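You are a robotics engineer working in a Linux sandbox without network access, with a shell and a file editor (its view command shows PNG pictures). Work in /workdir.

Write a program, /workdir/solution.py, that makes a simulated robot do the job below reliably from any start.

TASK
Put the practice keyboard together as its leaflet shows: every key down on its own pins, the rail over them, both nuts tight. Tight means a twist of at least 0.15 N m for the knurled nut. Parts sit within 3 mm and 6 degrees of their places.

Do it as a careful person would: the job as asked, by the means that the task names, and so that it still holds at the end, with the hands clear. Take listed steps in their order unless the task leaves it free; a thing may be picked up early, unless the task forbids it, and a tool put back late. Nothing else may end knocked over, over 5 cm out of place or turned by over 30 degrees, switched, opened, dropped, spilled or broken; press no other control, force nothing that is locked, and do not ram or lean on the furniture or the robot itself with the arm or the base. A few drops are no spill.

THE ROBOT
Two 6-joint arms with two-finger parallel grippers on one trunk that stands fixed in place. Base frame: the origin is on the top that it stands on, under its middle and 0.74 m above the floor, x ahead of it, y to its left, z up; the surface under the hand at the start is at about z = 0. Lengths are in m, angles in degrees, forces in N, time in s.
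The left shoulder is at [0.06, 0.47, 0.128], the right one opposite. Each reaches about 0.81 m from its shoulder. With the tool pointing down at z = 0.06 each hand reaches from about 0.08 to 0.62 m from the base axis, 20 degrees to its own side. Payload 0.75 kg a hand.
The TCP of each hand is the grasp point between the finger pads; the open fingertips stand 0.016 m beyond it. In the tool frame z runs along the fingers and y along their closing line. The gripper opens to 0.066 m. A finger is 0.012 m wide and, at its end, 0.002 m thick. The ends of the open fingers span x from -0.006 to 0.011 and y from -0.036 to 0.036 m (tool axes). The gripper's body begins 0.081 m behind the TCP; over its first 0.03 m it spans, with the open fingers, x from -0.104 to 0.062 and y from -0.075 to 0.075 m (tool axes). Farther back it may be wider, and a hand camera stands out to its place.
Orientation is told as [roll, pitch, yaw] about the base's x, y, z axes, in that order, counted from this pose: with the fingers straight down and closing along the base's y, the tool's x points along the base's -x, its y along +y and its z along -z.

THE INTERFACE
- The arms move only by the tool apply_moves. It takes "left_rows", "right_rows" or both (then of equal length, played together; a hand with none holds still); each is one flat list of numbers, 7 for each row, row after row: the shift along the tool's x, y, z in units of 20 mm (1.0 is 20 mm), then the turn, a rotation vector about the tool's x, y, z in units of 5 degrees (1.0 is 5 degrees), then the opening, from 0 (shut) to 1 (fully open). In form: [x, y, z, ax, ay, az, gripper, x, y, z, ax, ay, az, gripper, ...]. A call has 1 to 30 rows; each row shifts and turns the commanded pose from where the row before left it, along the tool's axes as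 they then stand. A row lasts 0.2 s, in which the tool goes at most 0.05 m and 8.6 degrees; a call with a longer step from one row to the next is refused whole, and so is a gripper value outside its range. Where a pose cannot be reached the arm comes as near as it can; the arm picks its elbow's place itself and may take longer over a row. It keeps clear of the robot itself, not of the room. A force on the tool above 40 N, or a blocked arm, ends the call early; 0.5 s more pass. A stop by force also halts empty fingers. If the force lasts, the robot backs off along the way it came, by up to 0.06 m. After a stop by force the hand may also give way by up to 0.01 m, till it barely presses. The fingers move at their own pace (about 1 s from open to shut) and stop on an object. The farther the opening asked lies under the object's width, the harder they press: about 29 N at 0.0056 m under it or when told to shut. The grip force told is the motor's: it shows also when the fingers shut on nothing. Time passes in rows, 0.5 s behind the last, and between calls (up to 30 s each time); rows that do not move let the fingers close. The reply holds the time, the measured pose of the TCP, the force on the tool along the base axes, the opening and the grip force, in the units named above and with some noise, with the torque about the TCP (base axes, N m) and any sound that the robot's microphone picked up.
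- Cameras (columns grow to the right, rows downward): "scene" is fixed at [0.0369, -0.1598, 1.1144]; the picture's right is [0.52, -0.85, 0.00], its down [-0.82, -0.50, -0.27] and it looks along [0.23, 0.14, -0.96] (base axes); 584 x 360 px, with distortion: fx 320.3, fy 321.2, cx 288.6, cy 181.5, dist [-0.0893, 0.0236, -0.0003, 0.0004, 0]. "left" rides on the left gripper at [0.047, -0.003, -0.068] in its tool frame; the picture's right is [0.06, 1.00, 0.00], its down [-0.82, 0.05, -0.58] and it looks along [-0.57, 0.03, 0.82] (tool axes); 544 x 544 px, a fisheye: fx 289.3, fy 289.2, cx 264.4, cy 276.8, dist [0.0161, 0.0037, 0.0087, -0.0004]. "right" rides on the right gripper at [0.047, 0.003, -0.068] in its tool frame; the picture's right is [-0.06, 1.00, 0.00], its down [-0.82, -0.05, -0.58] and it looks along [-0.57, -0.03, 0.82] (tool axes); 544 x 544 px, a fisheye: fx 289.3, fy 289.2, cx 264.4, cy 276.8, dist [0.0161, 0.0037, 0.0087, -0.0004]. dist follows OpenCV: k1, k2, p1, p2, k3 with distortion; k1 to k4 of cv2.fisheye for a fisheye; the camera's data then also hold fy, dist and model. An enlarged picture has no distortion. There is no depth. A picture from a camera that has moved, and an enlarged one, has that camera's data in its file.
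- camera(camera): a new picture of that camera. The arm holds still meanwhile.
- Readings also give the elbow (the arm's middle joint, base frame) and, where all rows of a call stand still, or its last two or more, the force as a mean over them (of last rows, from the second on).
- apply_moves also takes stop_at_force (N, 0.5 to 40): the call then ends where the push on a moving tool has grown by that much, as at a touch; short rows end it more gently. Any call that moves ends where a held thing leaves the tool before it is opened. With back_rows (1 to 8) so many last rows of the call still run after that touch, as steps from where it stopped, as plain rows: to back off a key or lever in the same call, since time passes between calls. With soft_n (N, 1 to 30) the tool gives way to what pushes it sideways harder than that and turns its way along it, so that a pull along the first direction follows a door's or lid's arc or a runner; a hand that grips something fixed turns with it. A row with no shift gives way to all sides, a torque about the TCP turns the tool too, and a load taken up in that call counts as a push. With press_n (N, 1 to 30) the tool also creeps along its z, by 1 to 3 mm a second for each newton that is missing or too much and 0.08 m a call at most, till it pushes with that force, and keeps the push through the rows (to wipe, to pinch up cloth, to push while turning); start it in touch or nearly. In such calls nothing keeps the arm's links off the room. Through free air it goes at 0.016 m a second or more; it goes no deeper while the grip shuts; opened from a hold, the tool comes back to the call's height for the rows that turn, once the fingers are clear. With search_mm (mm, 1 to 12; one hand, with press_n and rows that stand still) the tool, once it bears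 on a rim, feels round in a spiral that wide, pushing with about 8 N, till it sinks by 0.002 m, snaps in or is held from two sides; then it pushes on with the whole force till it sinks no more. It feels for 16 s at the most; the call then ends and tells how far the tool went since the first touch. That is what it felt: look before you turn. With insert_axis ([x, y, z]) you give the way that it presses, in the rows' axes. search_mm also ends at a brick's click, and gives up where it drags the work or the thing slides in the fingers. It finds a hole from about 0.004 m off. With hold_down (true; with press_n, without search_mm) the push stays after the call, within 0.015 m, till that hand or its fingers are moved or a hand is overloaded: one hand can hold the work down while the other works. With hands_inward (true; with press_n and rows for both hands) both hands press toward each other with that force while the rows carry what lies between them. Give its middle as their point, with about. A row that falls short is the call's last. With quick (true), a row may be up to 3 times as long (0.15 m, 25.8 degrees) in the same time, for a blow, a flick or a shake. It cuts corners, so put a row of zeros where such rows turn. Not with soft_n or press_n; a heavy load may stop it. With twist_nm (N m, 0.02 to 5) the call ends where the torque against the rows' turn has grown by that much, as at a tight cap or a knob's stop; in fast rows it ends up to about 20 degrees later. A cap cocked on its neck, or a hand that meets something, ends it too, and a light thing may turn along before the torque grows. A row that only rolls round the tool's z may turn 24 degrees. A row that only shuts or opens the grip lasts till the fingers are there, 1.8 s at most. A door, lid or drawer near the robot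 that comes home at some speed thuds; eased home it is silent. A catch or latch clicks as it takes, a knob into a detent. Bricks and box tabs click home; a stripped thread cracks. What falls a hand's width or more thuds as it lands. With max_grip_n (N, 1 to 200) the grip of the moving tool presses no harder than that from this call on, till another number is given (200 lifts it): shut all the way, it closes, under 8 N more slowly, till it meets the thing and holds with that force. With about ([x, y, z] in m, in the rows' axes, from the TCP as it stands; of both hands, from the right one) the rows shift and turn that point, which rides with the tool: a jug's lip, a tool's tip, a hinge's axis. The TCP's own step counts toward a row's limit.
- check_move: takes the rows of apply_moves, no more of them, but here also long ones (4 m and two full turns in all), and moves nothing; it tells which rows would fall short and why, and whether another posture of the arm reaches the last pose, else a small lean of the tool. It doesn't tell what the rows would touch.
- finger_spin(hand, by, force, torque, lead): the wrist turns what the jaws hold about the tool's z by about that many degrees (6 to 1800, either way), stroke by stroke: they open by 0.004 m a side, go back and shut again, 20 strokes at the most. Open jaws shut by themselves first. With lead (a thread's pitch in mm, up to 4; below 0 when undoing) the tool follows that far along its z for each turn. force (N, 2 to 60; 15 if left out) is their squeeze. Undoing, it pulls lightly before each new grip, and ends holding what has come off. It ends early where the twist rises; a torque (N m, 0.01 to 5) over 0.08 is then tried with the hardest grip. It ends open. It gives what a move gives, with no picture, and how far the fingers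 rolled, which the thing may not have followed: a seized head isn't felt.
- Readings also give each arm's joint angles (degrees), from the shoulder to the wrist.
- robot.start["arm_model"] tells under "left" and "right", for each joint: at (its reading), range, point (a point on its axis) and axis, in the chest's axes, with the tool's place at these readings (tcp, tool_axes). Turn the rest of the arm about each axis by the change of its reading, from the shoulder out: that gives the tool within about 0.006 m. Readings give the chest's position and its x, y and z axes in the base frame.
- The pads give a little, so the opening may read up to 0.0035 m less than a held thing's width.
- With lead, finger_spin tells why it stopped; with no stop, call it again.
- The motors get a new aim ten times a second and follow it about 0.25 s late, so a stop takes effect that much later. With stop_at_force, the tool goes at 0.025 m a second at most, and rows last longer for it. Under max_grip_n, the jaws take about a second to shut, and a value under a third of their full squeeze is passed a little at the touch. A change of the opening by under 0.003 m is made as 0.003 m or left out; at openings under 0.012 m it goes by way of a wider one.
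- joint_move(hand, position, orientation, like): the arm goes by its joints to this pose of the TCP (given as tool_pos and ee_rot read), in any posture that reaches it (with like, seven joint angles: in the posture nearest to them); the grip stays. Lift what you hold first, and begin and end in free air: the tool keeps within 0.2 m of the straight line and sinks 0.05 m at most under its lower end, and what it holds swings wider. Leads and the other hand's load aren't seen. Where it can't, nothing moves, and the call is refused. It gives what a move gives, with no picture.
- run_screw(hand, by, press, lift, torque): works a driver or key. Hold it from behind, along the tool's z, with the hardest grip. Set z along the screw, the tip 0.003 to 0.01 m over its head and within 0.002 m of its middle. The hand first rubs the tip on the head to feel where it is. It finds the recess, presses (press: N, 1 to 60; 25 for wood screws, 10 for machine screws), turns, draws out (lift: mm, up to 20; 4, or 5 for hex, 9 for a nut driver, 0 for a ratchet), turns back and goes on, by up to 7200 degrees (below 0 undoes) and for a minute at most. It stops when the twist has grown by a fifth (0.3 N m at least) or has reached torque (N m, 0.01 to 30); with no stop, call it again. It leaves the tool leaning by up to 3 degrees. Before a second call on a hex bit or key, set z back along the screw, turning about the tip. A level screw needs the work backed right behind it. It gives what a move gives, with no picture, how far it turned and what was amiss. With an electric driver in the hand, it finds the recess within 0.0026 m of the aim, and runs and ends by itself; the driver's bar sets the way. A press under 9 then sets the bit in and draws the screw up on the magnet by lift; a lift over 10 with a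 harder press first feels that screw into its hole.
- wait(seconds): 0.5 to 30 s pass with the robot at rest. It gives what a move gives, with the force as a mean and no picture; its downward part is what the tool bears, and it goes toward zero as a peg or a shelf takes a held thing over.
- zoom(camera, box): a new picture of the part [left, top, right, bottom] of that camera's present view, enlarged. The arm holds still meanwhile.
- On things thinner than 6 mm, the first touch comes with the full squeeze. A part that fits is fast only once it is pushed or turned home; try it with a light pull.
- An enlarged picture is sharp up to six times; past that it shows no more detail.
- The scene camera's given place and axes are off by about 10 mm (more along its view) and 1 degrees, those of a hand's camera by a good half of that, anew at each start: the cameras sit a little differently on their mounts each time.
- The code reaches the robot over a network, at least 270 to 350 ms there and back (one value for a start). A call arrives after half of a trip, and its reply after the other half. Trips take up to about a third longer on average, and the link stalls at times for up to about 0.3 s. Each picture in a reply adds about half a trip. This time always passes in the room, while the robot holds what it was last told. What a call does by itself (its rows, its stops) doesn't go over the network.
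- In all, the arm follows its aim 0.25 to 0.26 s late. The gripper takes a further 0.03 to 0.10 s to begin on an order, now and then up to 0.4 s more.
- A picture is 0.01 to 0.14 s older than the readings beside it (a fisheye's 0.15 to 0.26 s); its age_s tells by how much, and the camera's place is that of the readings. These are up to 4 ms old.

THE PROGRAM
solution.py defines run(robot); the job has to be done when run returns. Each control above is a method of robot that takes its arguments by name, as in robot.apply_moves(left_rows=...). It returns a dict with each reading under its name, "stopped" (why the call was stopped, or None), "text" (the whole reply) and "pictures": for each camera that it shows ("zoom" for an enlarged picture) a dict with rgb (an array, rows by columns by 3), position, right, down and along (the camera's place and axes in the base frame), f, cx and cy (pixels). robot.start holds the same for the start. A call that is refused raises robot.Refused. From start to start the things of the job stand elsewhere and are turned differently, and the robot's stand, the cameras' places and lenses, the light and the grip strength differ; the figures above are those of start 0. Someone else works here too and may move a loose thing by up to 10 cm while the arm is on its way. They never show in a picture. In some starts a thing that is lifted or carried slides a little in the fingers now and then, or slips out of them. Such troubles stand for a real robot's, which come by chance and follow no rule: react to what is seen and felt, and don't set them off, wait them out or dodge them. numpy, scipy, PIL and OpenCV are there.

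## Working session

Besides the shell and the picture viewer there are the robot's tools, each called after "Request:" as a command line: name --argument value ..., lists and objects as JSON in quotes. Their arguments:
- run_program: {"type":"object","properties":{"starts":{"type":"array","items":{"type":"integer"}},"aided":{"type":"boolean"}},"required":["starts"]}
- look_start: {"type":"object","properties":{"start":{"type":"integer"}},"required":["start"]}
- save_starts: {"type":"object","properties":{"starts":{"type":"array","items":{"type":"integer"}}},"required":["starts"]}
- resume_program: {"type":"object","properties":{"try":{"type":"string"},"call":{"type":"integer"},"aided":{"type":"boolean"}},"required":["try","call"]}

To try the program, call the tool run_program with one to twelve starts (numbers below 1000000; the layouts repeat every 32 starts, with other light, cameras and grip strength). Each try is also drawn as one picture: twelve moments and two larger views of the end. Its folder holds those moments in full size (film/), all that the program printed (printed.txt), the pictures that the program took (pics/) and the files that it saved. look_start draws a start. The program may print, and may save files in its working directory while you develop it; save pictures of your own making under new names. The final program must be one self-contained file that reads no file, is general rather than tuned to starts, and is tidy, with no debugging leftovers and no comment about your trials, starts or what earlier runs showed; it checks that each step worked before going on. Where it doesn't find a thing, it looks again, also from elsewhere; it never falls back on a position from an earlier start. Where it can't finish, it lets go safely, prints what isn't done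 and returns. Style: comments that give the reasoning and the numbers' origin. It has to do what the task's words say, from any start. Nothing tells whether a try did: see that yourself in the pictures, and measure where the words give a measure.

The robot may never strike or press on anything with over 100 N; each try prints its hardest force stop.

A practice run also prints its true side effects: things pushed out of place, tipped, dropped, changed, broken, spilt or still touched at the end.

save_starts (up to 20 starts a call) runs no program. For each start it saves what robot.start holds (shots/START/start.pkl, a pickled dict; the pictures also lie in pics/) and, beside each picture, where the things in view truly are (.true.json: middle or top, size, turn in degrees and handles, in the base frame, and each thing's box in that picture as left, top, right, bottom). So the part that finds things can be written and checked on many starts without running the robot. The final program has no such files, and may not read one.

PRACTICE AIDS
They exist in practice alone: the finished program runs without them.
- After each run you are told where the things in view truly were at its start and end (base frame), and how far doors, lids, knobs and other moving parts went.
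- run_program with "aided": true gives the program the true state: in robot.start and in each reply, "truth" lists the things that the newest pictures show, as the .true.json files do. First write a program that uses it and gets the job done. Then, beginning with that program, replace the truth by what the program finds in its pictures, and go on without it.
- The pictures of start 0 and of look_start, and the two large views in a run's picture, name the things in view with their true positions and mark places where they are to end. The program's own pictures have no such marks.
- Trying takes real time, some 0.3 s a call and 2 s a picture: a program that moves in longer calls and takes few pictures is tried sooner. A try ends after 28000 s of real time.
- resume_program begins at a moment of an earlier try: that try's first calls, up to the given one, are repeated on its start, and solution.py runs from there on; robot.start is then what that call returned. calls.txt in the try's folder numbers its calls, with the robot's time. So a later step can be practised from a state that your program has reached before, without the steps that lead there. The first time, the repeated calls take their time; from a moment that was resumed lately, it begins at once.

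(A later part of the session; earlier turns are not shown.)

```bash
cd /workdir; sed -n 185,205p src/2_vision.py; cat src/4_* src/5_* src/6_*
```

```text
        self.centre = np.array([picture['cx'], picture['cy']])
        self.fisheye = picture['dist'] if picture.get('model') == 'fisheye' else None
        self.arm, self.q, self.fingers = arm, q, fingers(arm.width)
        self.renewed()

    def renewed(self):
        """The view with its place reckoned from the arm's errors as they are known now."""
        self.pose = self.arm.true_camera(self.q, self.arm.errors)
        self.tool = self.arm.true_tool(self.q, self.arm.errors)
        return self

    def bend(self, angle):
        return angle * np.polyval(np.r_[self.fisheye[::-1], 1], angle**2)

    def project(self, points):
        X = moved(inv(self.pose), points)
        if self.fisheye is None:
            return self.centre + self.focal * X[..., :2] / np.maximum(X[..., 2:], 1e-3)
        r = norm(X[..., :2], axis=-1, keepdims=True) + 1e-9
        return self.centre + self.focal * X[..., :2] / r * self.bend(np.minimum(np.arctan2(r, X[..., 2:]), 1.6))


# ---------------------------------------------------------------- finding things from above

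CELL = 2.
GRID = np.stack(np.meshgrid(np.arange(-100, 760, CELL), np.arange(-800, 800, CELL), indexing='ij'), -1)


def table_colour(view):
    """The brown that fills most of a picture. Colours are taken relative to it, which cancels the light."""
    r, g, b = (pixels := view.rgb[::4, ::4].reshape(-1, 3)).T
    brown = pixels[(g > 0.52 * r) & (g < 0.82 * r) & (b < 0.8 * g) & (r > 70)]
    return np.percentile(brown, 60, axis=0) if len(brown) > 200 else np.array(COLOUR['table'], float)


def from_above(view, height):
    """The picture laid on a level plane, and how steeply it sees each cell (0: not at all)."""
    points = np.dstack([GRID, np.full(GRID.shape[:2], height)])
    pixels = view.project(points)
    coarse = np.stack(np.meshgrid(*[np.arange(2., n, 4) for n in view.size]), -1)
    hidden = np.isfinite(view.expect([], coarse.reshape(-1, 2))[0]).reshape(coarse.shape[:2])
    hidden = cv2.dilate(hidden.astype(np.uint8), np.ones((5, 5)))
    hidden = cv2.remap(hidden, *(pixels / 4).astype(np.float32).transpose(2, 0, 1), cv2.INTER_NEAREST)
    rays = view.pose[:3, 3] - points
    steep = rays[..., 2] / norm(rays, axis=2)
    return view.at(pixels) / table_colour(view), steep * (view.inside(pixels) & (hidden == 0) & (steep > 0.4))


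def mosaic(views, height):
    """Each cell from the view that sees it most steeply; unseen cells pass for bare table."""
    image, best = np.ones(GRID.shape[:2] + (3,), np.float32), np.zeros(GRID.shape[:2])
    for view in views:
        colours, steep = from_above(view, height)
        better = steep > best
        image[better], best[better] = colours[better], steep[better]
    return image


def tint(relative):
    """Two colour ratios, which shadows leave alone, and a little of the brightness. Bare table gives zeros."""
    red, green, blue = np.moveaxis(np.log(relative + 0.02), -1, 0)
    # Limited to ivory's values, or a few cells of bright colour would outweigh a whole key.
    return np.dstack([2 * (green - red), blue - red, 0.4 * green]).clip(-1, 1).astype(np.float32)


def template(shape):
    """A shape's tint from above with a rim of table, and where the first cell is in the shape's frame."""
    low, high = shape.bounds[:, :2]
    rim = 10
    x, y = (np.arange(a - rim, b + rim + 1, CELL) for a, b in zip(low, high))
    eye = np.array([0.01, 0.01, 5000])
    rays = np.stack(np.meshgrid(x, y, 0, indexing='ij'), -1).reshape(-1, 3) - eye
    depth, colour = shape.cast(np.eye(4), eye, rays / eye[2])
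    colour = np.where(np.isfinite(depth)[:, None], colour / COLOUR['table'], 1)
    return cv2.blur(tint(colour.reshape(len(x), len(y), 3)), (2, 2)), np.array([x[0], y[0]]) - CELL / 2


def matches(image, shape, count=1, step=4):
    """Where an upright shape best matches a mosaic: (correlation, pose), the best first."""
    pattern, corner = template(shape)
    seen = np.argwhere((image != 1).any(2))
    outline = cv2.convexHull(seen.astype(np.int32))[:, 0] * CELL + GRID[0, 0]
    # A little noise keeps the faint grain of the table from matching anything.
    image = tint(image) + np.random.default_rng(0).normal(0, 0.06, image.shape).astype(np.float32)
    found = []
    for yaw in range(0, 360, step):
        R = turn('z', yaw)[:2, :2]
        low, high = (outline @ R).min(0) - 30, (outline @ R).max(0) + 30
        size = np.maximum((high - low) / CELL, pattern.shape[:2]).astype(int)
        warp = np.c_[R[::-1, ::-1], ((R @ low - GRID[0, 0]) / CELL)[::-1]]
        turned = cv2.warpAffine(image, warp, tuple(size[::-1]), flags=cv2.INTER_LINEAR | cv2.WARP_INVERSE_MAP,
                                borderMode=cv2.BORDER_REPLICATE)
        score = cv2.matchTemplate(turned, pattern, cv2.TM_CCOEFF_NORMED)
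        peaks = np.argwhere((score == cv2.dilate(score, np.ones((9, 9)))) & (score > 0.35))
        found += [(score[tuple(cell)], flat(*R @ (low + CELL * cell - corner), yaw)) for cell in peaks]
    best = []
    for score, T in sorted(found, key=lambda match: -match[0]):
        if len(best) < count and all(shape.distance(moved(inv(U) @ T, shape.middle)) > 6 for _, U in best):
            best.append((score, T))
    return best


def end_for_end(shape, T):
    middle = moved(T, shape.middle)
    return shift(*middle) @ turn('z', 180) @ shift(*-middle) @ T


def erase(image, scene):
    """Paints known things out of a mosaic, so that they can't be taken for others."""
    for shape, T in scene:
        (x0, y0, z0), (x1, y1, z1) = shape.bounds + [[-4], [4]]
        corners = moved(T, [(x, y, z) for x in (x0, x1) for y in (y0, y1) for z in (z0, z1)])
        cells = np.rint((corners[:, :2] - GRID[0, 0]) / CELL).astype(np.int32)
        cv2.fillConvexPoly(image, cv2.convexHull(cells[:, ::-1].copy()), (1.001,) * 3)


def best_views(views, shape, T, count):
    """The views that show the most of a shape, and from the closest."""
    def worth(view):
        points = moved(T, shape.points[::10])
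        pixels = view.project(points)
        seen = view.inside(pixels) & np.isinf(view.expect([], pixels)[0])
        return np.sum(seen / norm(points - view.pose[:3, 3], axis=1)**2)

    return sorted(views, key=worth, reverse=True)[:count]


def dot_likeness(views, note, T):
    """Cosine between a note's colour and that of a key's dot, both as steps from the white beside it.

    A dot that doesn't show tells nothing, and gets a middling value.
    """
    angles = np.arange(16) * np.pi / 8
    ring, x = np.c_[np.cos(angles), np.sin(angles), 0 * angles], HEAD_X[note] - PIN_X[note]
    # The letter takes up the dot's inner 5 mm.
    rings = moved(T, [6.3 * ring + (x, DOT_Y, IVORY), 5 * ring + (x, DOT_Y + 20, IVORY)])
    for view in sorted(views, key=lambda view: norm(view.pose[:3, 3] - rings[0, 0])):
        pixels = view.project(rings)
        if (unit(view.pose[:3, 3] - rings[0, 0]) @ T[:3, 2] > 0.45 and view.inside(pixels).all()
                and np.isinf(view.expect([], pixels.reshape(-1, 2))[0]).all()):
            seen = contrast(*np.median(view.at(pixels), 1))
            return seen @ unit(contrast(np.array(COLOUR[note]), np.array(COLOUR['ivory']))) / (norm(seen) + 0.02)
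    return 0.7


def pivoted(angle):
    """A turn about the line between the pads, in the tool's frame."""
    return shift(z=TIP / 2) @ turn('y', angle) @ shift(z=-TIP / 2)


def tracked(before, view, pose):
    """A key's pose in the hand, from how its hole and its lead have shifted since an earlier picture. None: unmoved.

    The camera rides with the hand, so unlike the key's outline this doesn't depend on what lies behind it.
    """
    strips = [[[(x, middle + y, WOOD) for y in np.arange(-12, 12, 0.4)] for x in (-1.5, 0, 1.5)] for middle in (-4, 84)]

    def slopes(view, poses):
        pixels = view.project(np.array([moved(view.tool @ T, strips) for T in poses]))
        colours = np.log(view.at(pixels.reshape(-1, 60, 2)) + 20).reshape(-1, 2, 3, 60, 3).mean(2)
        return colours[:, :, 3:] - colours[:, :, :-3]

    motions = np.array([(0, 0), *product(np.arange(-35, 35, 0.5), np.arange(-4, 4, 0.4))])
    poses = [pivoted(angle) @ pose @ shift(y=slide) for angle, slide in motions]
    old, new = slopes(before, [pose]), slopes(view, poses)
    # 1 is a perfect match. A lead that is lost in the glare gives 0 everywhere.
    alike = 2 * (old * new).sum((2, 3)) / ((old**2 + new**2).sum((2, 3)) + 0.1)
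    best = np.argmax(alike.sum(1) - abs(motions) @ [0.01, 0.08] - 0.15 * motions.any(1))
    print('   track', motions[best], alike[best], alike[0])  # DBG
    return poses[best] if best and alike[0, 0] < 0.88 else None


def slot_filled(views, T):
    """Between its neighbours a sharp has few clear edges. It is there if its tail is as pale as theirs."""
    points, shares = moved(T, [[(x, y, WOOD) for y in range(10, 75, 4)] for x in (-13, 0, 13)]), []
    for view in views:
        pixels = view.project(points)
        shows = (view.inside(pixels) & np.isinf(view.expect([], pixels.reshape(-1, 2))[0]).reshape(3, -1))
        left, tail, right = view.at(pixels).sum(2) * shows
        if (shows := shows[1] & (shows[0] | shows[2])).sum() > 4:
            shares.append(np.median(tail[shows] / np.maximum(left, right)[shows]))
    print('  slot', np.array(shares))  # DBG
    return min(shares, default=0) > 0.75


# ---------------------------------------------------------------- finding things that lie anyhow

def unexplained(view, scene, shape):
    """For every second pixel: how much better a shape's colours suit it than the known scene's (-1 to 1), and depth."""
    pixels = np.stack(np.meshgrid(*[np.arange(0., n, 2) for n in view.size]), -1)
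    depth, colour = view.expect(scene + [(TABLE, np.eye(4))], pixels.reshape(-1, 2))
    seen = tint(view.at(pixels) / table_colour(view))
    known = tint(np.nan_to_num(colour / COLOUR['table'], nan=1).reshape(seen.shape))
    # The known scene may be off by two pixels.
    misfit = np.min([norm(seen - np.roll(known, off, (0, 1)), axis=2) for off in product((-1, 0, 1), repeat=2)], 0)
    palette = shape.colour[np.ptp(shape.box[:, :2], axis=2).max(1) > 20]
    palette = tint(np.r_[palette, SHADE * palette][None] / COLOUR['table'])
    gain = np.clip((misfit - norm(seen[:, :, None] - palette, axis=3).min(2)) / 0.3, -1, 1)
    gain = cv2.GaussianBlur(gain, (0, 0), 1.5)
    # A patch far larger than the shape (a leaflet, the room) tells nothing. A stick fills a third of this window.
    crowd = cv2.blur(np.maximum(gain, 0), (41, 41)) * (1.4 if shape.size[1] > 50 else 3.5)
    return np.minimum(gain, np.maximum(gain - crowd, 0)), depth.reshape(gain.shape)


def axes(views, scene, shape, allowed, count):
    """Frames whose y lies along a stretch as long as the shape that all views show as unexplained."""
    maps, random = [unexplained(view, scene, shape) for view in views], np.random.default_rng(0)

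    def evidence(points):
        total, seen = 0, 0
        for view, (gain, depth) in zip(views, maps):
            pixels = view.project(points)
            cells = tuple(np.moveaxis(np.clip(pixels / 2, 0, view.size // 2 - 1).round().astype(int), -1, 0)[::-1])
            distance = norm(points - view.pose[:3, 3], axis=-1)
            shows = view.inside(pixels) & (distance < np.minimum(depth[cells] - 4, 450))
            total, seen = total + shows * gain[cells], seen + shows
        return total / np.maximum(seen, 3)

    seeds = np.zeros((0, 3))
    for view, (gain, _) in zip(views, maps):
        rays = view.rays(2. * random.permutation(np.argwhere(gain > 0.2)).repeat(4, 0)[:30000, ::-1])
        points = view.pose[:3, 3] + rays * (random.uniform(4, 85, (len(rays), 1)) - view.pose[2, 3]) / rays[:, 2:]
        points = points[evidence(points) > 0.2]
        seeds = np.r_[seeds, points[allowed(points)]]
    length, found = shape.size[1] - 10, []
    while len(found) < count and len(seeds):
        # Lines through pairs of seeds are bred for a few rounds: the best 40 get 25 jittered offspring each.
        middle, other = random.choice(seeds, (2, 5000))
        way = other - middle + random.normal(0, 1, middle.shape)
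        middle = middle + way / 2 * (length > 50)
        for spread in (6, 4, 3, 2, 1, 0):
            way = unit(way)
            line = middle[:, None] + np.linspace(-0.5, 0.5, 21)[:, None] * length * way[:, None]
            score = evidence(line)
            for T in found:
                score[(abs(moved(inv(T), line)) < (14, length / 2 + 10, 14)).all(-1)] = 0
            score = score.mean(1) - (line[..., 2].min(1) < 4) - (abs(way[:, 2]) > 0.4)
            middle, way = (a[np.argsort(-score)[:40]].repeat(25, 0) for a in (middle, way))
            middle += spread * (random.normal(0, 0.6, way.shape) + way * random.normal(0, length / 60, (len(way), 1)))
            way += random.normal(0, spread / length, way.shape)
        (x, y, z), middle = way[0], middle[0]
        if length < 50:
            middle = np.mean([middle, *seeds[norm(seeds - middle, axis=1) < 18]], 0)
        found.append(shift(*middle) @ turn('z', np.arctan2(-x, y) / RAD) @ turn('x', np.arcsin(z) / RAD))
        seeds = seeds[(abs(moved(inv(found[-1]), seeds)) > (18, length / 2 + 10, 18)).any(1)]
    return found


# ---------------------------------------------------------------- calibration

# Standard deviations of Arm.errors, after the sizes that the robot's description gives for them.
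ERROR_SPREAD = np.array([2, 0.5, 0.5, 3, 3, 3, 6, 6, 6, 0.7, 0.7, 0.7, 1, 1, 1])


def calibrate(sightings, bed):
    """Sets the arms' errors so that all sightings agree on one level bed, and returns its pose.

    A sighting is a view, the bed's pose in that camera's frame, and that pose's information matrix.
    """
    arms = list(dict.fromkeys(view.arm for view, _, _ in sightings))
    floor = np.diag(np.square([0.3, 0.3, 0.3, 0.15, 0.15, 0.15]))    # what the joint model leaves over
    weights = [np.linalg.cholesky(np.linalg.inv(np.linalg.inv(H) + floor)).T for _, _, H in sightings]

    def misfit(x):
        errors = dict(zip(arms, x[3:].reshape(-1, 15)))
        rows = [W @ gap(view.arm.true_camera(view.q, errors[view.arm]) @ seen, flat(*x[:3]))
                for (view, seen, _), W in zip(sightings, weights)]
        # A sighting that is far off counts less and less, as it is likely a wrong fit.
        rows = [row / (1 + row @ row / 25)**0.25 for row in rows]
        return np.concatenate(rows + [e / ERROR_SPREAD for e in errors.values()])

    x = least_squares(misfit, np.concatenate([bed[:2, 3], [yaw_of(bed)]] + [arm.errors for arm in arms])).x
    for arm, errors in zip(arms, x[3:].reshape(-1, 15)):
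        arm.errors = errors
    return flat(*x[:3])


# ---------------------------------------------------------------- where the hands may go

# The hand's outline in the tool's frame, measured in the other hand's pictures: the fingers' cross-sections as
# (z, x from, x to, thickness), then corners of the fingers' rail, the camera, the bracket behind, and the wrist.
FINGER = [(16, -6, 6, 2), (8, -6, 8, 5.5), (0, -8, 10, 9), (-10, -10, 14, 13), (-20, -13, 18, 17), (-30, -17, 21, 20),
          (-40, -22, 24, 22), (-55, -30, 30, 22)]
BODY = np.array([(x, y, z) for xs, half, zs in (((-25, 25), 76, (-75, -103)), ((62,), 22, (-66, -95)),
                                                ((-118, -60), 30, (-94, -140)), ((-40, 40), 40, (-225,)))
                 for x in xs for y in np.linspace(-half, half, 5) for z in zs])
CARD_LEAN, CARD_TOP = 0.3, 340.     # the leaflets lean back by 20 degrees; 0.3 leaves a reserve


def hand_points(opening):
    return np.r_[BODY, [(x, s * (opening / 2 + y), z) for z, *xs, thick in FINGER
                        for x in xs for y in (0, thick) for s in (-1, 1)]]


def reachable(arm, T):
    """Within the joints' ranges, and with the elbow bent enough to leave room for lag and corrections."""
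    q = arm.joints_for(T)
    return (q > [-125, -50, 30, -80, 15, -170]).all() and (q < [125, 66, 150, 80, 121, 170]).all()


def card_feet(image):
    """Points along the lower edges of the standing leaflets: long straight steps from table to a deep pale area."""
    pale = np.interp(tint(image)[..., :2].mean(2), (0.2, 0.45), (0, 1))

    def band(near, far):
        return np.mean([np.roll(pale, -k, 0) for k in range(int(near / CELL), int(far / CELL))], 0)

    # Drawings darken up to 60 % of a leaflet's face. Each cell of a run has to earn 0.35, so a run ends with its edge.
    far_side = (GRID[:, 0, 0] >= 400) & (GRID[:, 0, 0] <= 640)
    edge = (np.minimum(band(0, 10), 2.5 * band(30, 110)) - band(-10, 0) - 0.35)[far_side]
    edge[[0, -1]] = -1
    rows, columns = np.indices(edge.shape)
    lines = np.vstack([np.rint(rows + slope * (columns - columns.mean())).clip(0, len(edge) - 1).astype(np.int16)
                       for slope in np.arange(-0.1, 0.1, 0.005)])
    # A leaflet is 420 mm wide. Longer runs would bridge the gap between two that stand in line.
    feet, longest = np.zeros((0, 2)), int(450 / CELL)
    for _ in range(6):
        sums = np.cumsum(edge[lines, columns[0]], 1)
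        gain = sums - minimum_filter1d(sums, longest, mode='nearest', origin=(longest - 1) // 2)
        line, last = np.unravel_index(gain.argmax(), gain.shape)
        if gain[line, last] > 20:
            first = max(0, last - longest)
            run = np.linspace(first + sums[line, first:last].argmin(), last, 70).astype(int)
            feet = np.r_[feet, GRID[far_side][lines[line, run], run]]
            edge[:, run[0]:last + 1] = -1
    return feet


def clearances(points, feet):
    """How far each point is from the leaflets, the robot's mast and the feet of its arms."""
    mast = np.hypot(points[:, 0], points[:, 1]) - np.where(points[:, 2] < 90, 50, 30)
    stands = np.hypot(points[:, 0] - SHOULDER['left'][0], abs(points[:, 1]) - SHOULDER['left'][1]) - 90
    ahead = feet[:, 0] + CARD_LEAN * points[:, 2:] - points[:, :1]
    cards = np.hypot(np.maximum(ahead, 0), points[:, 1:2] - feet[:, 1]).min(1, initial=np.inf)
    return np.min([mast, stands, np.where(points[:, 2] < CARD_TOP, cards, np.inf)], 0)


def clearance(points, feet):
    return clearances(points, feet).min()


def viewpoints(arm, target, feet, low, high, seed=0):
    """Up to 100 safe tool poses that look down on a point, with the camera between low and high of it."""
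    random, poses = np.random.default_rng(seed), []
    for _ in range(3000):
        x, y, z = away = random.uniform(low, high)
        T = tool_pose(target + away, np.arctan2(-y, -x) / RAD, -np.arctan2(np.hypot(x, y), z) / RAD)
        # Tipped by 10 degrees, the camera has the point well clear of the fingers.
        T = T @ turn('z', random.uniform(-180, 180)) @ turn('y', 10) @ shift(*-MOUNT[arm.side][:3, 3])
        if (np.hypot(x, y) < 1.2 * z and reachable(arm, T) and reachable(arm, T @ shift(z=15))
                and T[2, 3] > 140 and T[0, 3] > 100 and clearance(moved(T, hand_points(WIDE)), feet) > 50):
            poses.append(T)
            if len(poses) == 100:
                break
    return poses


def bed_viewpoints(arm, bed, feet, count):
    """Tool poses that look at the bed and, taken together, tell the most about the arm's errors."""
    poses, jacobians = viewpoints(arm, bed[:3, 3], feet, (-220, -450, 190), (120, 450, 380)), []
    for q in map(arm.joints_for, poses):
        seen = inv(arm.true_camera(q, arm.errors)) @ bed
        J = np.array([gap(bed, arm.true_camera(q, arm.errors + e) @ seen) for e in np.diag(ERROR_SPREAD)]).T
        # A fit is good to about 0.5 mm and 0.2 degrees from 250 mm away, and worse from farther.
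        noise = np.repeat([0.5, 0.2], 3) * (norm(seen[:3, 3]) / 250)**1.5
        jacobians.append(np.c_[J, 50 * np.eye(6)[:, [0, 1, 5]]] / noise[:, None])
    information, chosen = np.eye(18), []
    for _ in range(min(count, len(poses))):
        best = np.argmax([np.linalg.slogdet(information + J.T @ J)[1] for J in jacobians])
        J = jacobians.pop(best)
        information += J.T @ J
        chosen.append(poses.pop(best))
    return sorted(chosen, key=lambda T: arm.joints_for(T)[5])
```

```bash
cd /workdir; cat src/7_*
```

```text
# ---------------------------------------------------------------- planning

CARRY = 125.        # the TCP's height on the way: a held part then passes about 35 above the studs
LAY_BY = 3.         # the cost of laying a part down on the way; a grasp that leans by 20 degrees costs 1
NUT_WIDTH = 23.5    # as the pads read it: they sink into the knurl
GAP = 7.            # room between each open finger and the part; the hand lands within 2 or 3 mm of its aim


class Part:
    def __init__(self, kind):
        self.kind, self.shape = kind, SHAPES[kind]
        self.pose = None        # None while it has to be looked for
        self.seat = None        # its pose in the bed's frame once it is in place
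        self.fresh = False      # whether it has only just been found

    def at_rest(self):
        """Its pose laid exactly on the table, unless it is too far from that to be lying there."""
        lie = self.shape.lie(roll_of(self.pose))
        T = self.pose @ inv(lie)
        return levelled(T) @ lie if T[2, 3] < 7 and T[2, 2] > np.cos(4 * RAD) else self.pose

    def spine(self):
        return moved(self.pose, self.shape.middle + np.linspace(-0.5, 0.5, 25)[:, None] * self.shape.size * [0, 1, 0])


class Grasp:
    """A way to hold a part. Only a fine one shows the camera enough, and leaves room, to fit the part to the bed."""

    def __init__(self, lie, tips, width, cost, yaw, pitch=0, roll=0, room=GAP):
        self.lie, self.y, self.width, self.opening = lie, tips[1], width, width + 2 * room
        self.pose = turn('y', -lie) @ tool_pose(tips, yaw, pitch, roll) @ shift(z=-TIP)
        self.fine = lie == cost == roll == 0 and abs(pitch) <= 20
        self.lean = np.hypot(pitch, roll)
        self.cost = cost + (pitch / 20)**2 + (roll / 10)**2 + 0.3 * (yaw < 0) + (GAP - room)
        self.outline = hand_points(self.opening)
        # Once lifted, a part turns flat against the pads.
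        self.lifted = Grasp(lie, tips, width, cost, yaw, pitch) if roll else self


def nut_grasps(lie):
    """A tipped nut gets a quarter turn about the line between the pads: taken leaning one way, set down the other.

    The hand can lean by 40 degrees toward its bracket and by 50 toward its camera before either meets the table.
    """
    x, z, yaws = {0: (0, 4, range(0, 360, 30)), 180: (0, -10, range(0, 360, 30)), 90: (9, -2, (0, 180))}[lie]
    found = [Grasp(lie, (x, 0, z), NUT_WIDTH, 12 * (lie > 0), yaw, pitch)
             for pitch in (0, -20, 20, -30, 30) for yaw in yaws]
    for yaw, (side, pitch) in product(yaws if lie == 180 else [0] * (lie == 90), ((0, 40), (180, -50))):
        # The fingertips end 2.5 mm past the nut's axis, and their lower corner stays 2 mm over the table.
        tips = moved(turn('z', yaw), (-2.5, 0, -7.5)) if lie == 180 else np.array([7, 0, -2.5])
        found.insert(0, grasp := Grasp(lie, tips, NUT_WIDTH, -(pitch / 20)**2, yaw + side, pitch))
        after = moved(turn('y', -90), (-2.5, 0, -7.5) if lie == 180 else tips)
        grasp.lifted = Grasp(lie - 90, after, NUT_WIDTH, 0, side, pitch - 90 * np.sign(pitch))
    return found


@lru_cache(None)
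def grasps(kind, lie):
    """All grasps for a kind of part, from places along it given as (fingertips' x, y and z, width, cost)."""
    if kind == 'nut':
        return nut_grasps(lie)
    width, height = {'rail': (22, 12), 'sharp': (11.5, 16)}.get(kind) or (TAIL_WIDTH[kind], 16)
    side = round(np.sin(lie * RAD))
    floor = {0: 0, 180: -height}.get(lie, -width / 2)
    if lie == 180:
        places = [(0, y, 1 - 0.6 * height, width, cost) for y, cost in ((15, 1), (60, 2), (35, 2), (88, 6))]
    elif lie:
        x, z = side * height / 2, 3.5 - width / 2
        places = [(x, y, z, height, cost) for y, cost in ((30, 0), (10, 1), (60, 1), (88, 6))]
        places.append((side * 14, -48, -2, 28, 6) if kind == 'sharp' else (x, -85, z, IVORY, 6))
    elif kind == 'rail':
        places = [(0, y, 3.5, width, abs(y) / 40) for y in (0, -30, 30, -60, 60, -90, 90)]
    elif kind == 'sharp':
        places = [(0, -20, 19, 10, 0), (0, -48, 18, 10, 4),
                  (0, 15, 7, width, 1), (0, 45, 7, width, 2), (0, 88, 6, width, 6)]
    else:
        # Beside the F and the high C there is no gap for a finger, so they are held higher up.
        places = [(0, -18, 10 if kind in ('green', 'pink') else 7, width, 0), (0, -48, 7, width, 2),
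                  (0, 20, 7, width, 1), (0, 50, 7, width, 3), (0, 88, 6, width, 8)]
    if kind in NOTES and not side:
        places.append((np.cos(lie * RAD) * (HEAD_X[kind] - PIN_X[kind]), -95, floor + 6, 22.4, 8))
    found = []
    for (x, y, z, across, cost), yaw, pitch, roll in product(places, (90, -90), (0, -10, 10, -20, 20, -30, 30, -40, 40),
                                                             (0, -12, 12, -24, 24)):
        # A leaning hand's lowest corner stays 2 mm over the table, and its higher finger needs 3.5 mm of the side.
        tip, cant = abs(np.sin(pitch * RAD)), abs(np.sin(roll * RAD))
        if 2 + (across + GAP) * cant < (width if side else height) - 3.5:
            tips = x, y, max(z, floor + 2 + 6 * tip + (across / 2 + GAP) * cant)
            found += [Grasp(lie, tips, across, cost, yaw, pitch, roll, room)
                      for room in (GAP, GAP / 2)[:1 + (roll == 0 and pitch in (0, -20, 20))]]
    return sorted(found, key=lambda grasp: grasp.cost)


def raised(T):
    """The tool's pose lifted to where it, and what it holds, passes over everything but the leaflets."""
    return shift(z=max(0, CARRY - T[2, 3])) @ T


def ranked(options):
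    return sorted((option for option in options if option[0] < np.inf), key=lambda option: option[0])


class Table:
    """What stands where, and which moves that allows."""

    def __init__(self, arms, kinds):
        self.arms, self.parts = arms, [Part(kind) for kind in kinds]
        self.bed, self.feet = None, np.zeros((0, 2))

    def other(self, arm):
        return self.arms[arm is self.arms[0]]

    def loose(self):
        return [part for part in self.parts if part.pose is not None and part.seat is None]

    def scene(self, without=None):
        return [(BED, self.bed)] + [(part.shape, part.pose) for part in self.parts
                                    if part is not without and part.pose is not None]

    def room(self, points, without=None):
        """How far each point is from the nearest thing."""
        return np.min([shape.distance(moved(inv(T), points))
                       for shape, T in self.scene(without) + [(PIN_ROWS, self.bed)]], axis=0)

    def effort(self, arm, part, pose, grasp, on_bed=False):
        """The cost of having the hand on a part at that pose: tight room and a stretched arm count. inf: can't."""
        T = pose @ grasp.pose
        stretch = norm(moved(raised(T), [0, 0, -HAND]) - SHOULDER[arm.side])
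        if stretch > 600 or not (reachable(arm, T) and reachable(arm, raised(T))):
            return np.inf
        points = moved(T, grasp.outline)
        room = min(clearance(points, self.feet) - 10, points[:len(BODY), 2].min() - 5)
        if not on_bed:
            room = self.room(points[points[:, 2] < STUD_TOP + 10], part).min(initial=room)
        return np.inf if room < 1.5 or points[:, 2].min() < -2 else max(0, stretch - 570) / 15 + max(0, 7 - room)**2 / 8

    def on_pin(self, part):
        off = gap(self.bed @ shift(0, PIN_Y, KEY_SEAT), part.pose)
        return (part.kind in KEYS and not roll_of(part.pose)
                and abs(off[[1, 5]]).max() < 4 and abs(off[0]) < 100 and -5 < off[2] < 18)

    def on_bed(self, part):
        return BED.distance(moved(inv(self.bed), part.spine() * [1, 1, 0])).min() < 2

    def covered(self, part):
        above = part.spine()[:, None] + [(0, 0, 14), (0, 0, 24), (0, 0, 34)]
        return any(other.shape.distance(moved(inv(other.pose), above)).min() < 2
                   for other in self.loose() if other is not part)

    def takes(self, part):
        """(cost, arm, grasp) for all ways to pick a part up, the cheapest first. None while another lies on it."""
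        if self.covered(part):
            return []
        on_pins = self.on_pin(part)
        return ranked((grasp.cost + self.effort(arm, part, part.pose, grasp, on_pins and grasp.fine), arm, grasp)
                      for arm in self.arms for grasp in grasps(part.kind, roll_of(part.pose)))

    def free_places(self, part):
        """(cost, pose) for places near the middle where a part could lie well clear of everything else."""
        x, y, yaw = np.random.default_rng(0).uniform((60, -330, 0), (520, 330, 360), (6000, 3)).T
        poses = np.array([flat(*place) for place in zip(x, y, yaw)])
        low, high = part.shape.bounds
        spine = np.array([((low[0] + high[0]) / 2, y, 5) for y in np.linspace(low[1], high[1], 12)])
        points = np.array([moved(T, spine) for T in poses])
        room = self.room(points, part).min(1) - (high[0] - low[0]) / 2
        return [(max(0, 22 - r) / 6, T) for T, P, r in zip(poses, points, room)
                if r > 10 and clearance(P, self.feet) > 25]

    def route(self, part, seats):
        """(cost, arm, grasp, seat, lay-by) for an upright part's next move.

        It goes to one of the seats, or else to a place on the table from where a better grasp can get it there.
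        """
        def cheapest(options, pose, limit, lifted=False):
            best = np.inf, None, None, None
            for cost, arm, grasp, *seat in options:
                if cost >= min(limit, best[0]):
                    break
                cost += self.effort(arm, part, pose, grasp.lifted if lifted else grasp, on_pins and pose is part.pose)
                if cost < min(limit, best[0]):
                    best = cost, arm, grasp, seat[0] if seat else None
            return best

        takes, on_pins = self.takes(part)[:60], self.on_pin(part)
        # A leaning hand has to swing round with a nut, where an upright one only rolls its wrist.
        swing = 0.25 * (part.kind == 'nut')
        puts = ranked((grasp.cost + swing * grasp.lean + self.effort(arm, part, self.bed @ seat, grasp, True),
                       arm, grasp, seat)
                      for seat in seats for arm in self.arms for grasp in grasps(part.kind, 0) if grasp.fine)
        best = *cheapest(puts if takes else [], part.pose, np.inf), None
        if takes and puts and best[0] > LAY_BY:
            # Where one lay-by won't do, any place that a plain grasp reaches is a start.
            plain = [(3 * LAY_BY + puts[0][0], arm, grasp) for arm in self.arms for grasp in grasps(part.kind, 0)[:2]]
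            for cost, pose in self.free_places(part):
                cost += LAY_BY
                cost += min(cheapest(puts, pose, best[0] - cost - takes[0][0])[0],
                            cheapest(plain, pose, best[0] - cost - takes[0][0])[0] + abs(pose[1, 3]) / 100)
                if cost < best[0]:
                    first, arm, grasp, _ = cheapest(takes, pose, best[0] - cost, True)
                    if arm:
                        best = first + cost, arm, grasp, None, pose
        return best

    def meeting(self, giver, part, grasp):
        """A pose in the air, and the other hand's grasp, to take over a tipped part by its neighbouring faces.

        The hands lean 45 degrees each toward their own sides, which keeps their bodies apart; the fingers
        cross, so they stay 45 mm from each other along the part.
        """
        lie = 90 if grasp.lie == 180 else 0
        between = {90: 45, 180: 135, 270: 315}[grasp.lie]
        for second in grasps(part.kind, lie):
            if grasp.lean <= 20 and second.lean == 0 and abs(second.y - grasp.y) >= 45:
                for yaw in (90, -90):
                    pose = flat(280, 0, yaw, CARRY + 15) @ turn('y', between)
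                    if (pose @ grasp.pose)[1, 2] * SIGN[giver.side] < 0 and reachable(giver, pose @ grasp.pose) \
                            and reachable(self.other(giver), pose @ second.pose):
                        return pose, second
        return None

    def stroke(self, arm, stud, pose):
        """The longest clockwise run of tool poses about a stud that starts from this pose at some yaw."""
        best, run = [], []
        for yaw in range(720, 0, -7):
            T = turn('z', yaw) @ pose
            U = shift(*stud) @ T
            free = (reachable(arm, U) and reachable(arm, shift(z=25) @ U) and abs(arm.joints_for(U)[5]) < 160
                    and clearance(moved(U, hand_points(WIDE)), self.feet) > 10)
            run = run + [T] if free else []
            best = max(best, run, key=len)
        return best
```

```bash
cd /workdir; sed -n 1,400p src/8_job.py
```

```text
# ---------------------------------------------------------------- looking

# The survey's lanes, as distances from the middle. The second set lies between the first.
LANES = (560, 330, 100), (660, 445, 215, 40)
SEATED = 1.5, 1, 1.8, 1.5, 0.7, 1       # for fit: how far a part that was put on the bed may be from its seat


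class Lookout(Table):
    """Moves the hands about and keeps what is known of the table up to date."""

    def travel(self, arm, T, load=np.zeros((0, 3))):
        """Up, across and down to T. Where the straight way passes a leaflet or the mast, it bends round them."""
        def inward(U):
            return shift(np.clip(U[0, 3], 240, 300) - U[0, 3]) @ U

        def high(U):
            """A load that droops needs more height to clear the studs."""
            V = shift(z=max(0, STUD_TOP + 20 - moved(raised(U), load)[:, 2].min(initial=np.inf))) @ raised(U)
            return V if reachable(arm, V) else raised(U)

        def room(path):
            return min(clearance(moved(arm.true_tool(q, arm.errors), outline), self.feet) for q in path)

        if arm.adrift:
            arm.lift(max(10, CARRY - arm.tool[2, 3]))
        arm.anchor()
        outline = np.r_[hand_points(arm.opening), load]
        start, end = high(arm.tool), high(T)
        ways = []
        for stops in ([], [inward(end)], [inward(start)], [inward(start), inward(end)]):
            path = [arm.q]
            for U in [start, *stops, end]:
                if reachable(arm, U):
                    path += arm.line(path[-1], U)
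            ways.append((min(room(path), 30) - 2 * len(stops), path[1:]))
        arm.go(T, 20, max(ways, key=lambda way: way[0])[1])

    def park(self, arm):
        """Ahead of its own shoulder a hand is out of the other's way."""
        T = tool_pose((280, 470 * SIGN[arm.side], 200))
        if norm(T[:3, 3] - arm.tool[:3, 3]) > 30:
            self.travel(arm, T)

    def survey(self, lanes):
        """Pictures of the whole table. The scene camera is too coarse for the parts, and the arms are in its way."""
        views = []
        for arm in self.arms:
            self.park(self.other(arm))
            arm.opening = WIDE
            for i, y in enumerate(lanes):
                for x, pitch in ((200, 30), (290, 10), (390, -15))[::(-1)**i]:
                    T = tool_pose((x, SIGN[arm.side] * y, 230), 0, pitch)
                    if reachable(arm, T) and clearance(moved(T, hand_points(WIDE)), self.feet) > 20:
                        self.travel(arm, T)
                        views.append(arm.look())
        return views

    def prepare(self):
        """Finds the bed, calibrates both arms on it, and finds the parts."""
        for lanes in LANES:
            views = self.survey(lanes)
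            self.feet = card_feet(mosaic(views, 0))
            found = matches(mosaic(views, 15), BED)
            if found and found[0][0] > 0.5:
                break
        else:
            raise Trouble('the key bed is not to be seen')
        self.bed, close_ups, sightings = found[0][1], [], []
        for arm in self.arms[::-1]:
            self.park(self.other(arm))
            for T in bed_viewpoints(arm, self.bed, self.feet, 9):
                self.travel(arm, T)
                close_ups.append(view := arm.look())
                # Until a few sightings have told an arm's errors, the bed may show centimetres from where it should.
                rough = sum(seen[0].arm is arm for seen in sightings) < 3 and matches(mosaic([view], 15), BED)
                guess = rough[0][1] if rough and rough[0][0] > 0.6 else self.bed
                T, quality, information, _ = fit([view], BED, guess, (20, 20, 20, 5, 5, 5), (), (20, 10, 5, 2.5, 1.2))
                if quality > 0.35:
                    sightings.append((view, inv(view.pose) @ T, information))
                    self.bed = calibrate(sightings, self.bed)
        # With the errors known, each picture is fitted again from a close guess.
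        for _ in range(2):
            fits = [(view, *fit([view.renewed()], BED, self.bed, (4, 4, 4, 1, 1, 1), (), (4, 2, 1.2)))
                    for view in close_ups]
            sightings = [(view, inv(view.pose) @ T, H) for view, T, quality, H, _ in fits if quality > 0.35]
            if any(sum(seen[0].arm is arm for seen in sightings) < 4 for arm in self.arms):
                raise Trouble('too few good pictures of the bed to calibrate the arms')
            self.bed = calibrate(sightings, self.bed)
        print('cal', len(sightings), np.std([gap(self.bed, v.renewed().pose @ seen) for v, seen, H in sightings], 0), self.bed[:2, 3], yaw_of(self.bed))  # DBG
        views = [view.renewed() for view in views]
        self.search(views)
        image = mosaic(views, 0)
        erase(image, self.scene())      # a key before a pale background would pass for a leaflet's foot
        self.feet = card_feet(image)

    def missing(self, kinds=SHAPES):
        return [part for part in self.parts if part.kind in kinds and part.pose is None]

    def claim(self, kind, T, fresh=False):
        """Gives a missing part of this kind that pose, unless something known is there. True if it did."""
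        for part in self.missing([kind]):
            if min(shape.distance(moved(inv(U) @ T, part.shape.middle)) for shape, U in self.scene()) > 3:
                part.pose, part.fresh = T, fresh
                part.pose = part.at_rest()
                print('  found', kind, T[:3, 3], round(yaw_of(T)), roll_of(T), 'tilt %.0f' % np.degrees(np.arccos(T[2, 2].clip(-1, 1))), err(part))  # DBG
                return True
        return False

    def search(self, views):
        """Looks for the missing parts among what stands upright on the table."""
        image = mosaic(views, 14)
        # Doubtful white keys wait till all else is painted out, or a look-alike might be taken for them.
        # Outline, colours and dot give up to 1 each, and some 2.6 for a key that shows well.
        for family, least in ((NOTES, 2.1), (['sharp'], 0), (['rail'], 0), (['nut'], 0), (NOTES, 1.2)):
            kinds = [part.kind for part in self.missing(family)]
            if not kinds:
                continue
            scene, found = self.scene(), []
            erase(image, scene)
            shape = SHAPES[kinds[0]] if len(set(kinds)) == 1 else ANY_WHITE
            guesses = matches(image, shape, len(kinds) + 4, 360 if family == ['nut'] else 4)
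            if family[0] in KEYS:   # a key's two ends look much alike in a mosaic
                guesses += [(match, end_for_end(shape, T)) for match, T in guesses]
            for match, T in guesses:
                near = best_views(views, shape, T, 2)
                T, quality, *_ = fit(near, shape, T, (6, 8, 1.5, 0.5, 0.5, 3), scene, (10, 5, 2.5, 1.2))
                for kind in set(kinds) if quality > 0.2 else ():
                    U, quality, *_ = fit(near[:1], SHAPES[kind], T, (3, 3, 1.5, 0.5, 0.5, 1.5), scene, (6, 2.5, 1.2))
                    dot = dot_likeness(near, kind, U) if kind in NOTES else 1
                    # Any small round thing has much of a nut's outline, so more is asked of that.
                    sure = quality > 0.8 and match > 0.7 if kind == 'nut' else quality > 0.4
                    if sure and quality + match + dot > least:
                        # Another kit with look-alikes lies at the table's end, so what is nearer the bed is likelier.
                        found.append((norm((U - self.bed)[:2, 3]) / 1000 - quality - match - dot, kind, U))
            for _, kind, T in ranked(found):
                self.claim(kind, levelled(T))

    def candidates(self, views, kind, place, reach):
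        """(cost, kind, pose) for the ways in which a part that has fallen or been moved may lie near a place."""
        def allowed(points):
            return (norm((points - place)[:, :2], axis=1) < reach) & (clearances(points, self.feet) > 5)

        shape, scene, guesses = SHAPES[kind], self.scene(), []
        for axis in axes(views, scene, shape, allowed, 3 + reach // 100 * (kind == 'nut')):
            turns = product((0, 180), range(0, 360, 30))
            if kind == 'nut':
                axis, turns = shift(*axis[:3, 3]), [(0, 0), (0, 180), *product(range(0, 360, 30), [90])]
            for yaw, roll in turns:
                # The axis runs through the stick, or through the bright top of a nut.
                T = axis @ flat(0, 0, yaw, -6 * (kind == 'nut')) @ turn('y', roll) @ shift(0, -shape.middle[1], -8)
                guesses.append((T, False))
                if roll % 90 == 0 and axis[2, 3] < 24:
                    guesses.append((levelled(T @ turn('y', -roll)) @ shape.lie(roll), True))
        for T, lying in guesses:
            near = best_views(views, shape, T, 3)
            spread = (6, 8, 2, 0.5, 0.5, 3) if lying else (6, 8, 6, 3, 10, 3)
            T, quality, _, count = fit(near, shape, T, spread, scene, (10, 5, 2.5, 1.2))
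            dot = dot_likeness(near, kind, T) if kind in NOTES else 0.7
            # The more edge points a pose accounts for the better; a quarter of them are found by chance.
            worth = (quality - 0.25) * count
            if quality > 0.45 and worth > 100 and clearance(moved(T, [shape.middle]), self.feet) > 5:
                yield -worth * (1 + 0.15 * lying) * (0.5 + dot), kind, T

    def hunt(self, views, place, reach):
        """Looks for the missing parts however they lie. The surest is taken first, as it may hide the others."""
        while kinds := {part.kind for part in self.missing()}:
            found = ranked(option for kind in kinds for option in self.candidates(views, kind, place, reach))
            if not any(self.claim(kind, T, True) for _, kind, T in found):
                break

    def review(self, place, attempt, earlier=()):
        """Looks at a place from three sides. Parts that aren't where they were are hunted for. Returns the views."""
        arm = min(self.arms, key=lambda arm: norm(place - SHOULDER[arm.side]))
        self.park(self.other(arm))
        arm.opening = WIDE
        poses = viewpoints(arm, place * [1, 1, 0], self.feet, (-220, -180, 200), (120, 180, 300), attempt)
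        views, doubtful = [], []
        for _ in range(3 if poses else 0):
            self.travel(arm, max(poses, key=lambda T: min((norm((T - view.tool)[:3, 3]) for view in views),
                                                          default=-norm(T[:2, 3] - place[:2]))))
            views.append(arm.look())
        if views and norm((self.bed[:3, 3] - place)[:2]) < 200:
            self.sight_bed(best_views(views, BED, self.bed, 1)[0])
        for part in self.loose() if views else ():
            if norm((part.spine() - place)[:, :2], axis=1).min() < 150:
                T, quality, *_ = fit(best_views(views, part.shape, part.pose, 2), part.shape, part.pose,
                                     (3, 3, 2, 1, 1, 1.5), self.scene(part), (6, 2.5, 1.2))
                print('  review', part.kind, '%.2f' % quality, gap(part.pose, T))  # DBG
                part.pose = T if quality > 0.55 else None
                if 0.35 < quality <= 0.55:
                    doubtful.append((part.kind, T))
        # A sharp that is lost over the white keys may have dropped into a slot between them.
        whites_in = all(part.seat is not None for part in self.parts if part.kind in NOTES)
        for seat in (self.bed @ shift(x, PIN_Y, KEY_SEAT) for x in SHARP_X):
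            if whites_in and self.missing(['sharp']) and slot_filled(views, seat):
                T, quality, *_ = fit(views, SHAPES['sharp'], seat, SEATED, self.scene(), (4, 2, 1.2))
                print('  in slot', '%.2f' % quality, gap(seat, T))  # DBG
                if quality > 0.25:
                    self.claim('sharp', T)
        self.hunt([*earlier, *views], place, 250)
        for kind, T in doubtful:
            self.claim(kind, T)
        return views

    def sight(self, view, part, across, along, least):
        """Corrects a part's pose, given how far it may be off. Returns the share of its edges that show."""
        guess = part.at_rest()
        tilt = (3, 1.5, 4) if guess is part.pose else (1, 0.4, 0.4)
        limits = (across, along, *tilt, across / 2), self.scene(part), np.geomspace(1.5 * across, 1.2, 4)
        T, quality, *_ = fit([view], part.shape, guess, *limits)
        print('  sight', view.n, '%.2f' % quality, gap(part.pose, T), '%.2f' % dot_likeness([view], part.kind, T) if part.kind in NOTES else '')  # DBG
        view.log['fits'].append((part.kind, T))  # DBG
        if part.kind in KEYS and quality < 0.7:
            U, reversed_quality, *_ = fit([view], part.shape, end_for_end(part.shape, T), *limits)
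            if reversed_quality > max(quality + 0.15, 0.6):
                part.pose = U
                raise Trouble('it lies the other way round')
        if quality < least or part.kind in NOTES and dot_likeness([view], part.kind, T) < 0.1:
            part.pose = None
            raise Trouble('it is not where it was')
        part.pose = T
        return quality

    def sight_bed(self, view, guess=None):
        """The pose of the bed, with all that is in place on it, as this picture shows it.

        Close to the hand that is truer than any pose kept from elsewhere, as the arm's errors are in both alike.
        """
        shape = Group([(BED, np.eye(4))] + [(part.shape, part.seat) for part in self.parts if part.seat is not None])
        others = [(part.shape, part.pose) for part in self.loose()]

        def attempt(guess, spread, reaches=(4, 2, 1.2)):
            # However far it has slid, the bed still stands flat on the table.
            level = min(spread, 2.5) * np.array([0.6, 0.12, 0.12])
            return fit([view], shape, guess, [spread, spread, *level, spread / 4], others, reaches)[:2]

        fits = [attempt(self.bed, 2.5) if guess is None else attempt(guess, 0.8)]
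        # The bed is loose. Where it fits poorly, it may have slid, or have been moved.
        if fits[0][1] < 0.45:
            fits.append(attempt(self.bed, 12, (16, 8, 4, 2, 1.2)))
        if max(quality for _, quality in fits) < 0.3:
            fits += [attempt(T, 12, (16, 8, 4, 2, 1.2)) for _, T in matches(mosaic([view], 25), shape)]
        T, quality = max(fits, key=lambda found: found[1] + 0.05 * (found is fits[0]))
        print('  bed', view.n, ['%.2f' % q for _, q in fits], gap(self.bed, T))  # DBG
        view.log['fits'].append(('bed', T))  # DBG
        if quality < 0.22:
            raise Trouble('the bed is not to be made out')
        self.bed = levelled(T)
        for part in self.parts:
            if part.seat is not None:
                part.pose = self.bed @ part.seat
        return T


# ---------------------------------------------------------------- handling

class Hold:
    """A hand and the part that it deals with. pose is the part's in the tool's frame, while the fingers have it."""

    def __init__(self, table, arm, part, grasp):
        self.table, self.arm, self.part, self.grasp = table, arm, part, grasp
        self.pose = self.bed = self.aim = None
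        self.view = None        # the last picture of a key in the fingers
        self.tried = []         # places where it was to be laid down

    def close(self):
        """Grips the part where the hand stands, and checks the width between the pads."""
        arm, part, grasp = self.arm, self.part, self.grasp
        x, y, z = (inv(arm.tool) @ part.pose @ grasp.pose)[:3, 3]
        print('  down %.1f %.1f %.1f' % (x, y, z))  # DBG
        if max(abs(x), abs(z)) > 4.5 or abs(y) > 6:
            raise Trouble('the hand did not get to it')
        arm.grip(0)
        print('  width %.1f' % arm.width, grasp.width)  # DBG
        # The pads give, so the opening reads up to 3.5 mm less than the width.
        if not -3.6 < arm.width - grasp.width < 1.8:
            part.pose = None
            raise Trouble(f'the fingers closed to {arm.width:.0f} mm')
        self.pose = shift(x, 0, z) @ inv(grasp.lifted.pose)

    def pick(self):
        table, arm, part, grasp = self.table, self.arm, self.part, self.grasp
        table.park(table.other(arm))
        arm.opening = WIDE

        def approach(height):
            """The hand comes down within the slit between its fingers."""
            T = part.pose @ grasp.pose
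            return shift(*height * ([0, 0, 1] - T[2, 1] * T[:3, 1])) @ T

        # Only its ends tell where the rail is along its length. Both of them show from 40 mm toward the camera's side,
        # and a leaning hand has to go farther.
        overviews = [raised(approach(75) @ shift(aside)) for aside in (40 + 1.5 * grasp.lean, 40)]
        both_ends = [T for T in overviews if part.kind == 'rail' and reachable(arm, T)]
        table.travel(arm, both_ends[0] if both_ends else approach(75))
        # Two parallel edges give any key about 0.45 where another one lies, and a round knob passes for 0.8 of a nut.
        least = 0.3 if part.fresh else {'nut': 0.8, 'rail': 0.35}.get(part.kind, 0.52)
        quality = table.sight(arm.look(), part, *(4, 4) if part.fresh else (8, 8), least)
        arm.opening, part.fresh = grasp.opening, False
        arm.go(approach(24), 20)
        table.sight(arm.look(), part, 3, 0.5 if both_ends else 3, quality * (0.4 if part.kind == 'rail' else 0.65))
        arm.settle(approach(20), 1.5 if part.kind == 'nut' or grasp.opening < grasp.width + 2 * GAP else 3)
        arm.go(approach(0), 7)
        self.close()
        arm.lift(45)
        self.look()

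    def look(self):
        """Finds the part's pose in the hand, where it may have slid along the pads or pivoted between them."""
        def credit(found):
            _, quality, _, count = found
            if found is fits[0]:
                # Glare on the rail or a nut can pass for an edge, so a pivot has to fit those about twice as well.
                return quality + 0.04 if part.kind in KEYS else 1.8 * quality
            # A pose that has only a few edge points in view may find them all by chance.
            return quality * (quality > 0.5 and count > 50)

        part, view = self.part, self.arm.look()
        if self.arm.width < 5:
            raise Trouble('it slipped out')
        spread = {'nut': [1.5, 1.5, 1.5, 0.2, 0.2, 0.1],
                  'rail': [1, 0.3, 0.7, 3, 0.5, 0.5]}.get(part.kind, [1, 1, 0.8, 3, 0.5, 0.5])
        rounds, fits = [(0,), (-10, 10), (-20, 20, -32, 32)], []
        if self.view:
            pose = tracked(self.view, view, self.pose)
            rounds, self.pose = ([], self.pose) if pose is None else ([(0,)], pose)
            # Over the other keys a sharp's tail has no outline to tell its tilt by.
            spread[3] = 0.7 if part.kind == 'sharp' else 3
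        part.pose = view.tool @ self.pose
        for pivots in rounds:
            fits += [fit([view], part.shape, view.tool @ pivoted(pivot) @ self.pose, spread, self.table.scene(part),
                         (6, 2.5, 1.2), moved(inv(self.pose), [0, 0, TIP / 2])) for pivot in pivots]
            T, quality, *_ = max(fits, key=credit)
            if quality > 0.25:
                part.pose = T
            if quality > (0.85 if len(fits) == 1 else 0.5):
                break
        print('  held', view.n, *('%.2f' % quality, len(fits), gap(view.tool @ self.pose, T)) if fits else ['unmoved'])  # DBG
        view.log['fits'].append((part.kind, part.pose))  # DBG
        self.pose = inv(view.tool) @ part.pose
        self.view = view if part.kind in KEYS and self.grasp.fine else None
        return view

    def carry(self, pose):
        self.table.travel(self.arm, pose @ inv(self.pose), moved(self.pose, self.part.shape.points[::10]))

    def release(self, room):
        self.part.pose, self.pose = self.arm.tool @ self.pose, None
        self.arm.grip(self.grasp.width + 2 * room)
        self.arm.lift(50)

    def straightened(self):
        """A part that has pivoted far in the fingers is laid down as if it hadn't. The table then turns it back."""
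        planned = self.grasp.lifted.pose
        return inv(planned) if abs(gap(planned, inv(self.pose))[4]) > 8 else self.pose

    def best_place(self):
        """A free place near the bed where the part is easy both to lay down and to take up again."""
        table, part, grasp = self.table, self.part, self.grasp.lifted
        lie = part.shape.lie(grasp.lie)
        places = ranked((cost + norm((T - table.bed)[:2, 3]) / 100 + table.effort(self.arm, part, T @ lie, grasp),
                         T @ lie) for cost, T in table.free_places(part)
                        if all(norm(T[:2, 3] - place) > 100 for place in self.tried))
        if not places:
            raise Trouble('there is no room to lay it down')
        takes = list(product(table.arms, grasps(part.kind, grasp.lie)[:2]))
        return min(places[:150], key=lambda place: place[0] + min(table.effort(arm, part, place[1], again)
                                                                  for arm, again in takes))[1]

    def lay_down(self, pose=None):
        """Lays the part down, at the best free place unless one is given."""
        arm, part = self.arm, self.part
        pose = self.best_place() if pose is None else pose
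        self.tried.append(pose[:2, 3])
        self.carry(shift(z=25) @ pose @ inv(self.straightened()) @ self.pose)
        self.look()
        self.pose = self.straightened()
        arm.go(pose @ inv(self.pose), 7)
        self.release(5)
        part.pose = part.at_rest()

    def hand_over(self, pose, second):
        """Has the other hand take the part in the air with a second grasp, and go on with it."""
        table, part, giver, taker = self.table, self.part, self.arm, self.table.other(self.arm)
        self.carry(pose)
        self.look()
        taker.opening = second.width + 4 * GAP
        table.travel(taker, part.pose @ second.pose @ shift(z=-70))
        for back, spread in ((30, 6), (0, 2)):
            view = taker.look()
            T, quality, *_ = fit([view], part.shape, part.pose, (spread, spread, 2, 1, 1, 1),
                                 table.scene(part) + [(fingers(giver.width), giver.tool)], (8, 3, 1.2))
            print('  taker', view.n, '%.2f' % quality, gap(part.pose, T))  # DBG
            view.log['fits'].append((part.kind, T))  # DBG
            # Against the light it may hardly show. The giver's reckoning is then good to 5 mm, which will do.
            if quality > 0.4:
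                part.pose = T
            taker.go(part.pose @ second.pose @ shift(z=-back), 10)
```

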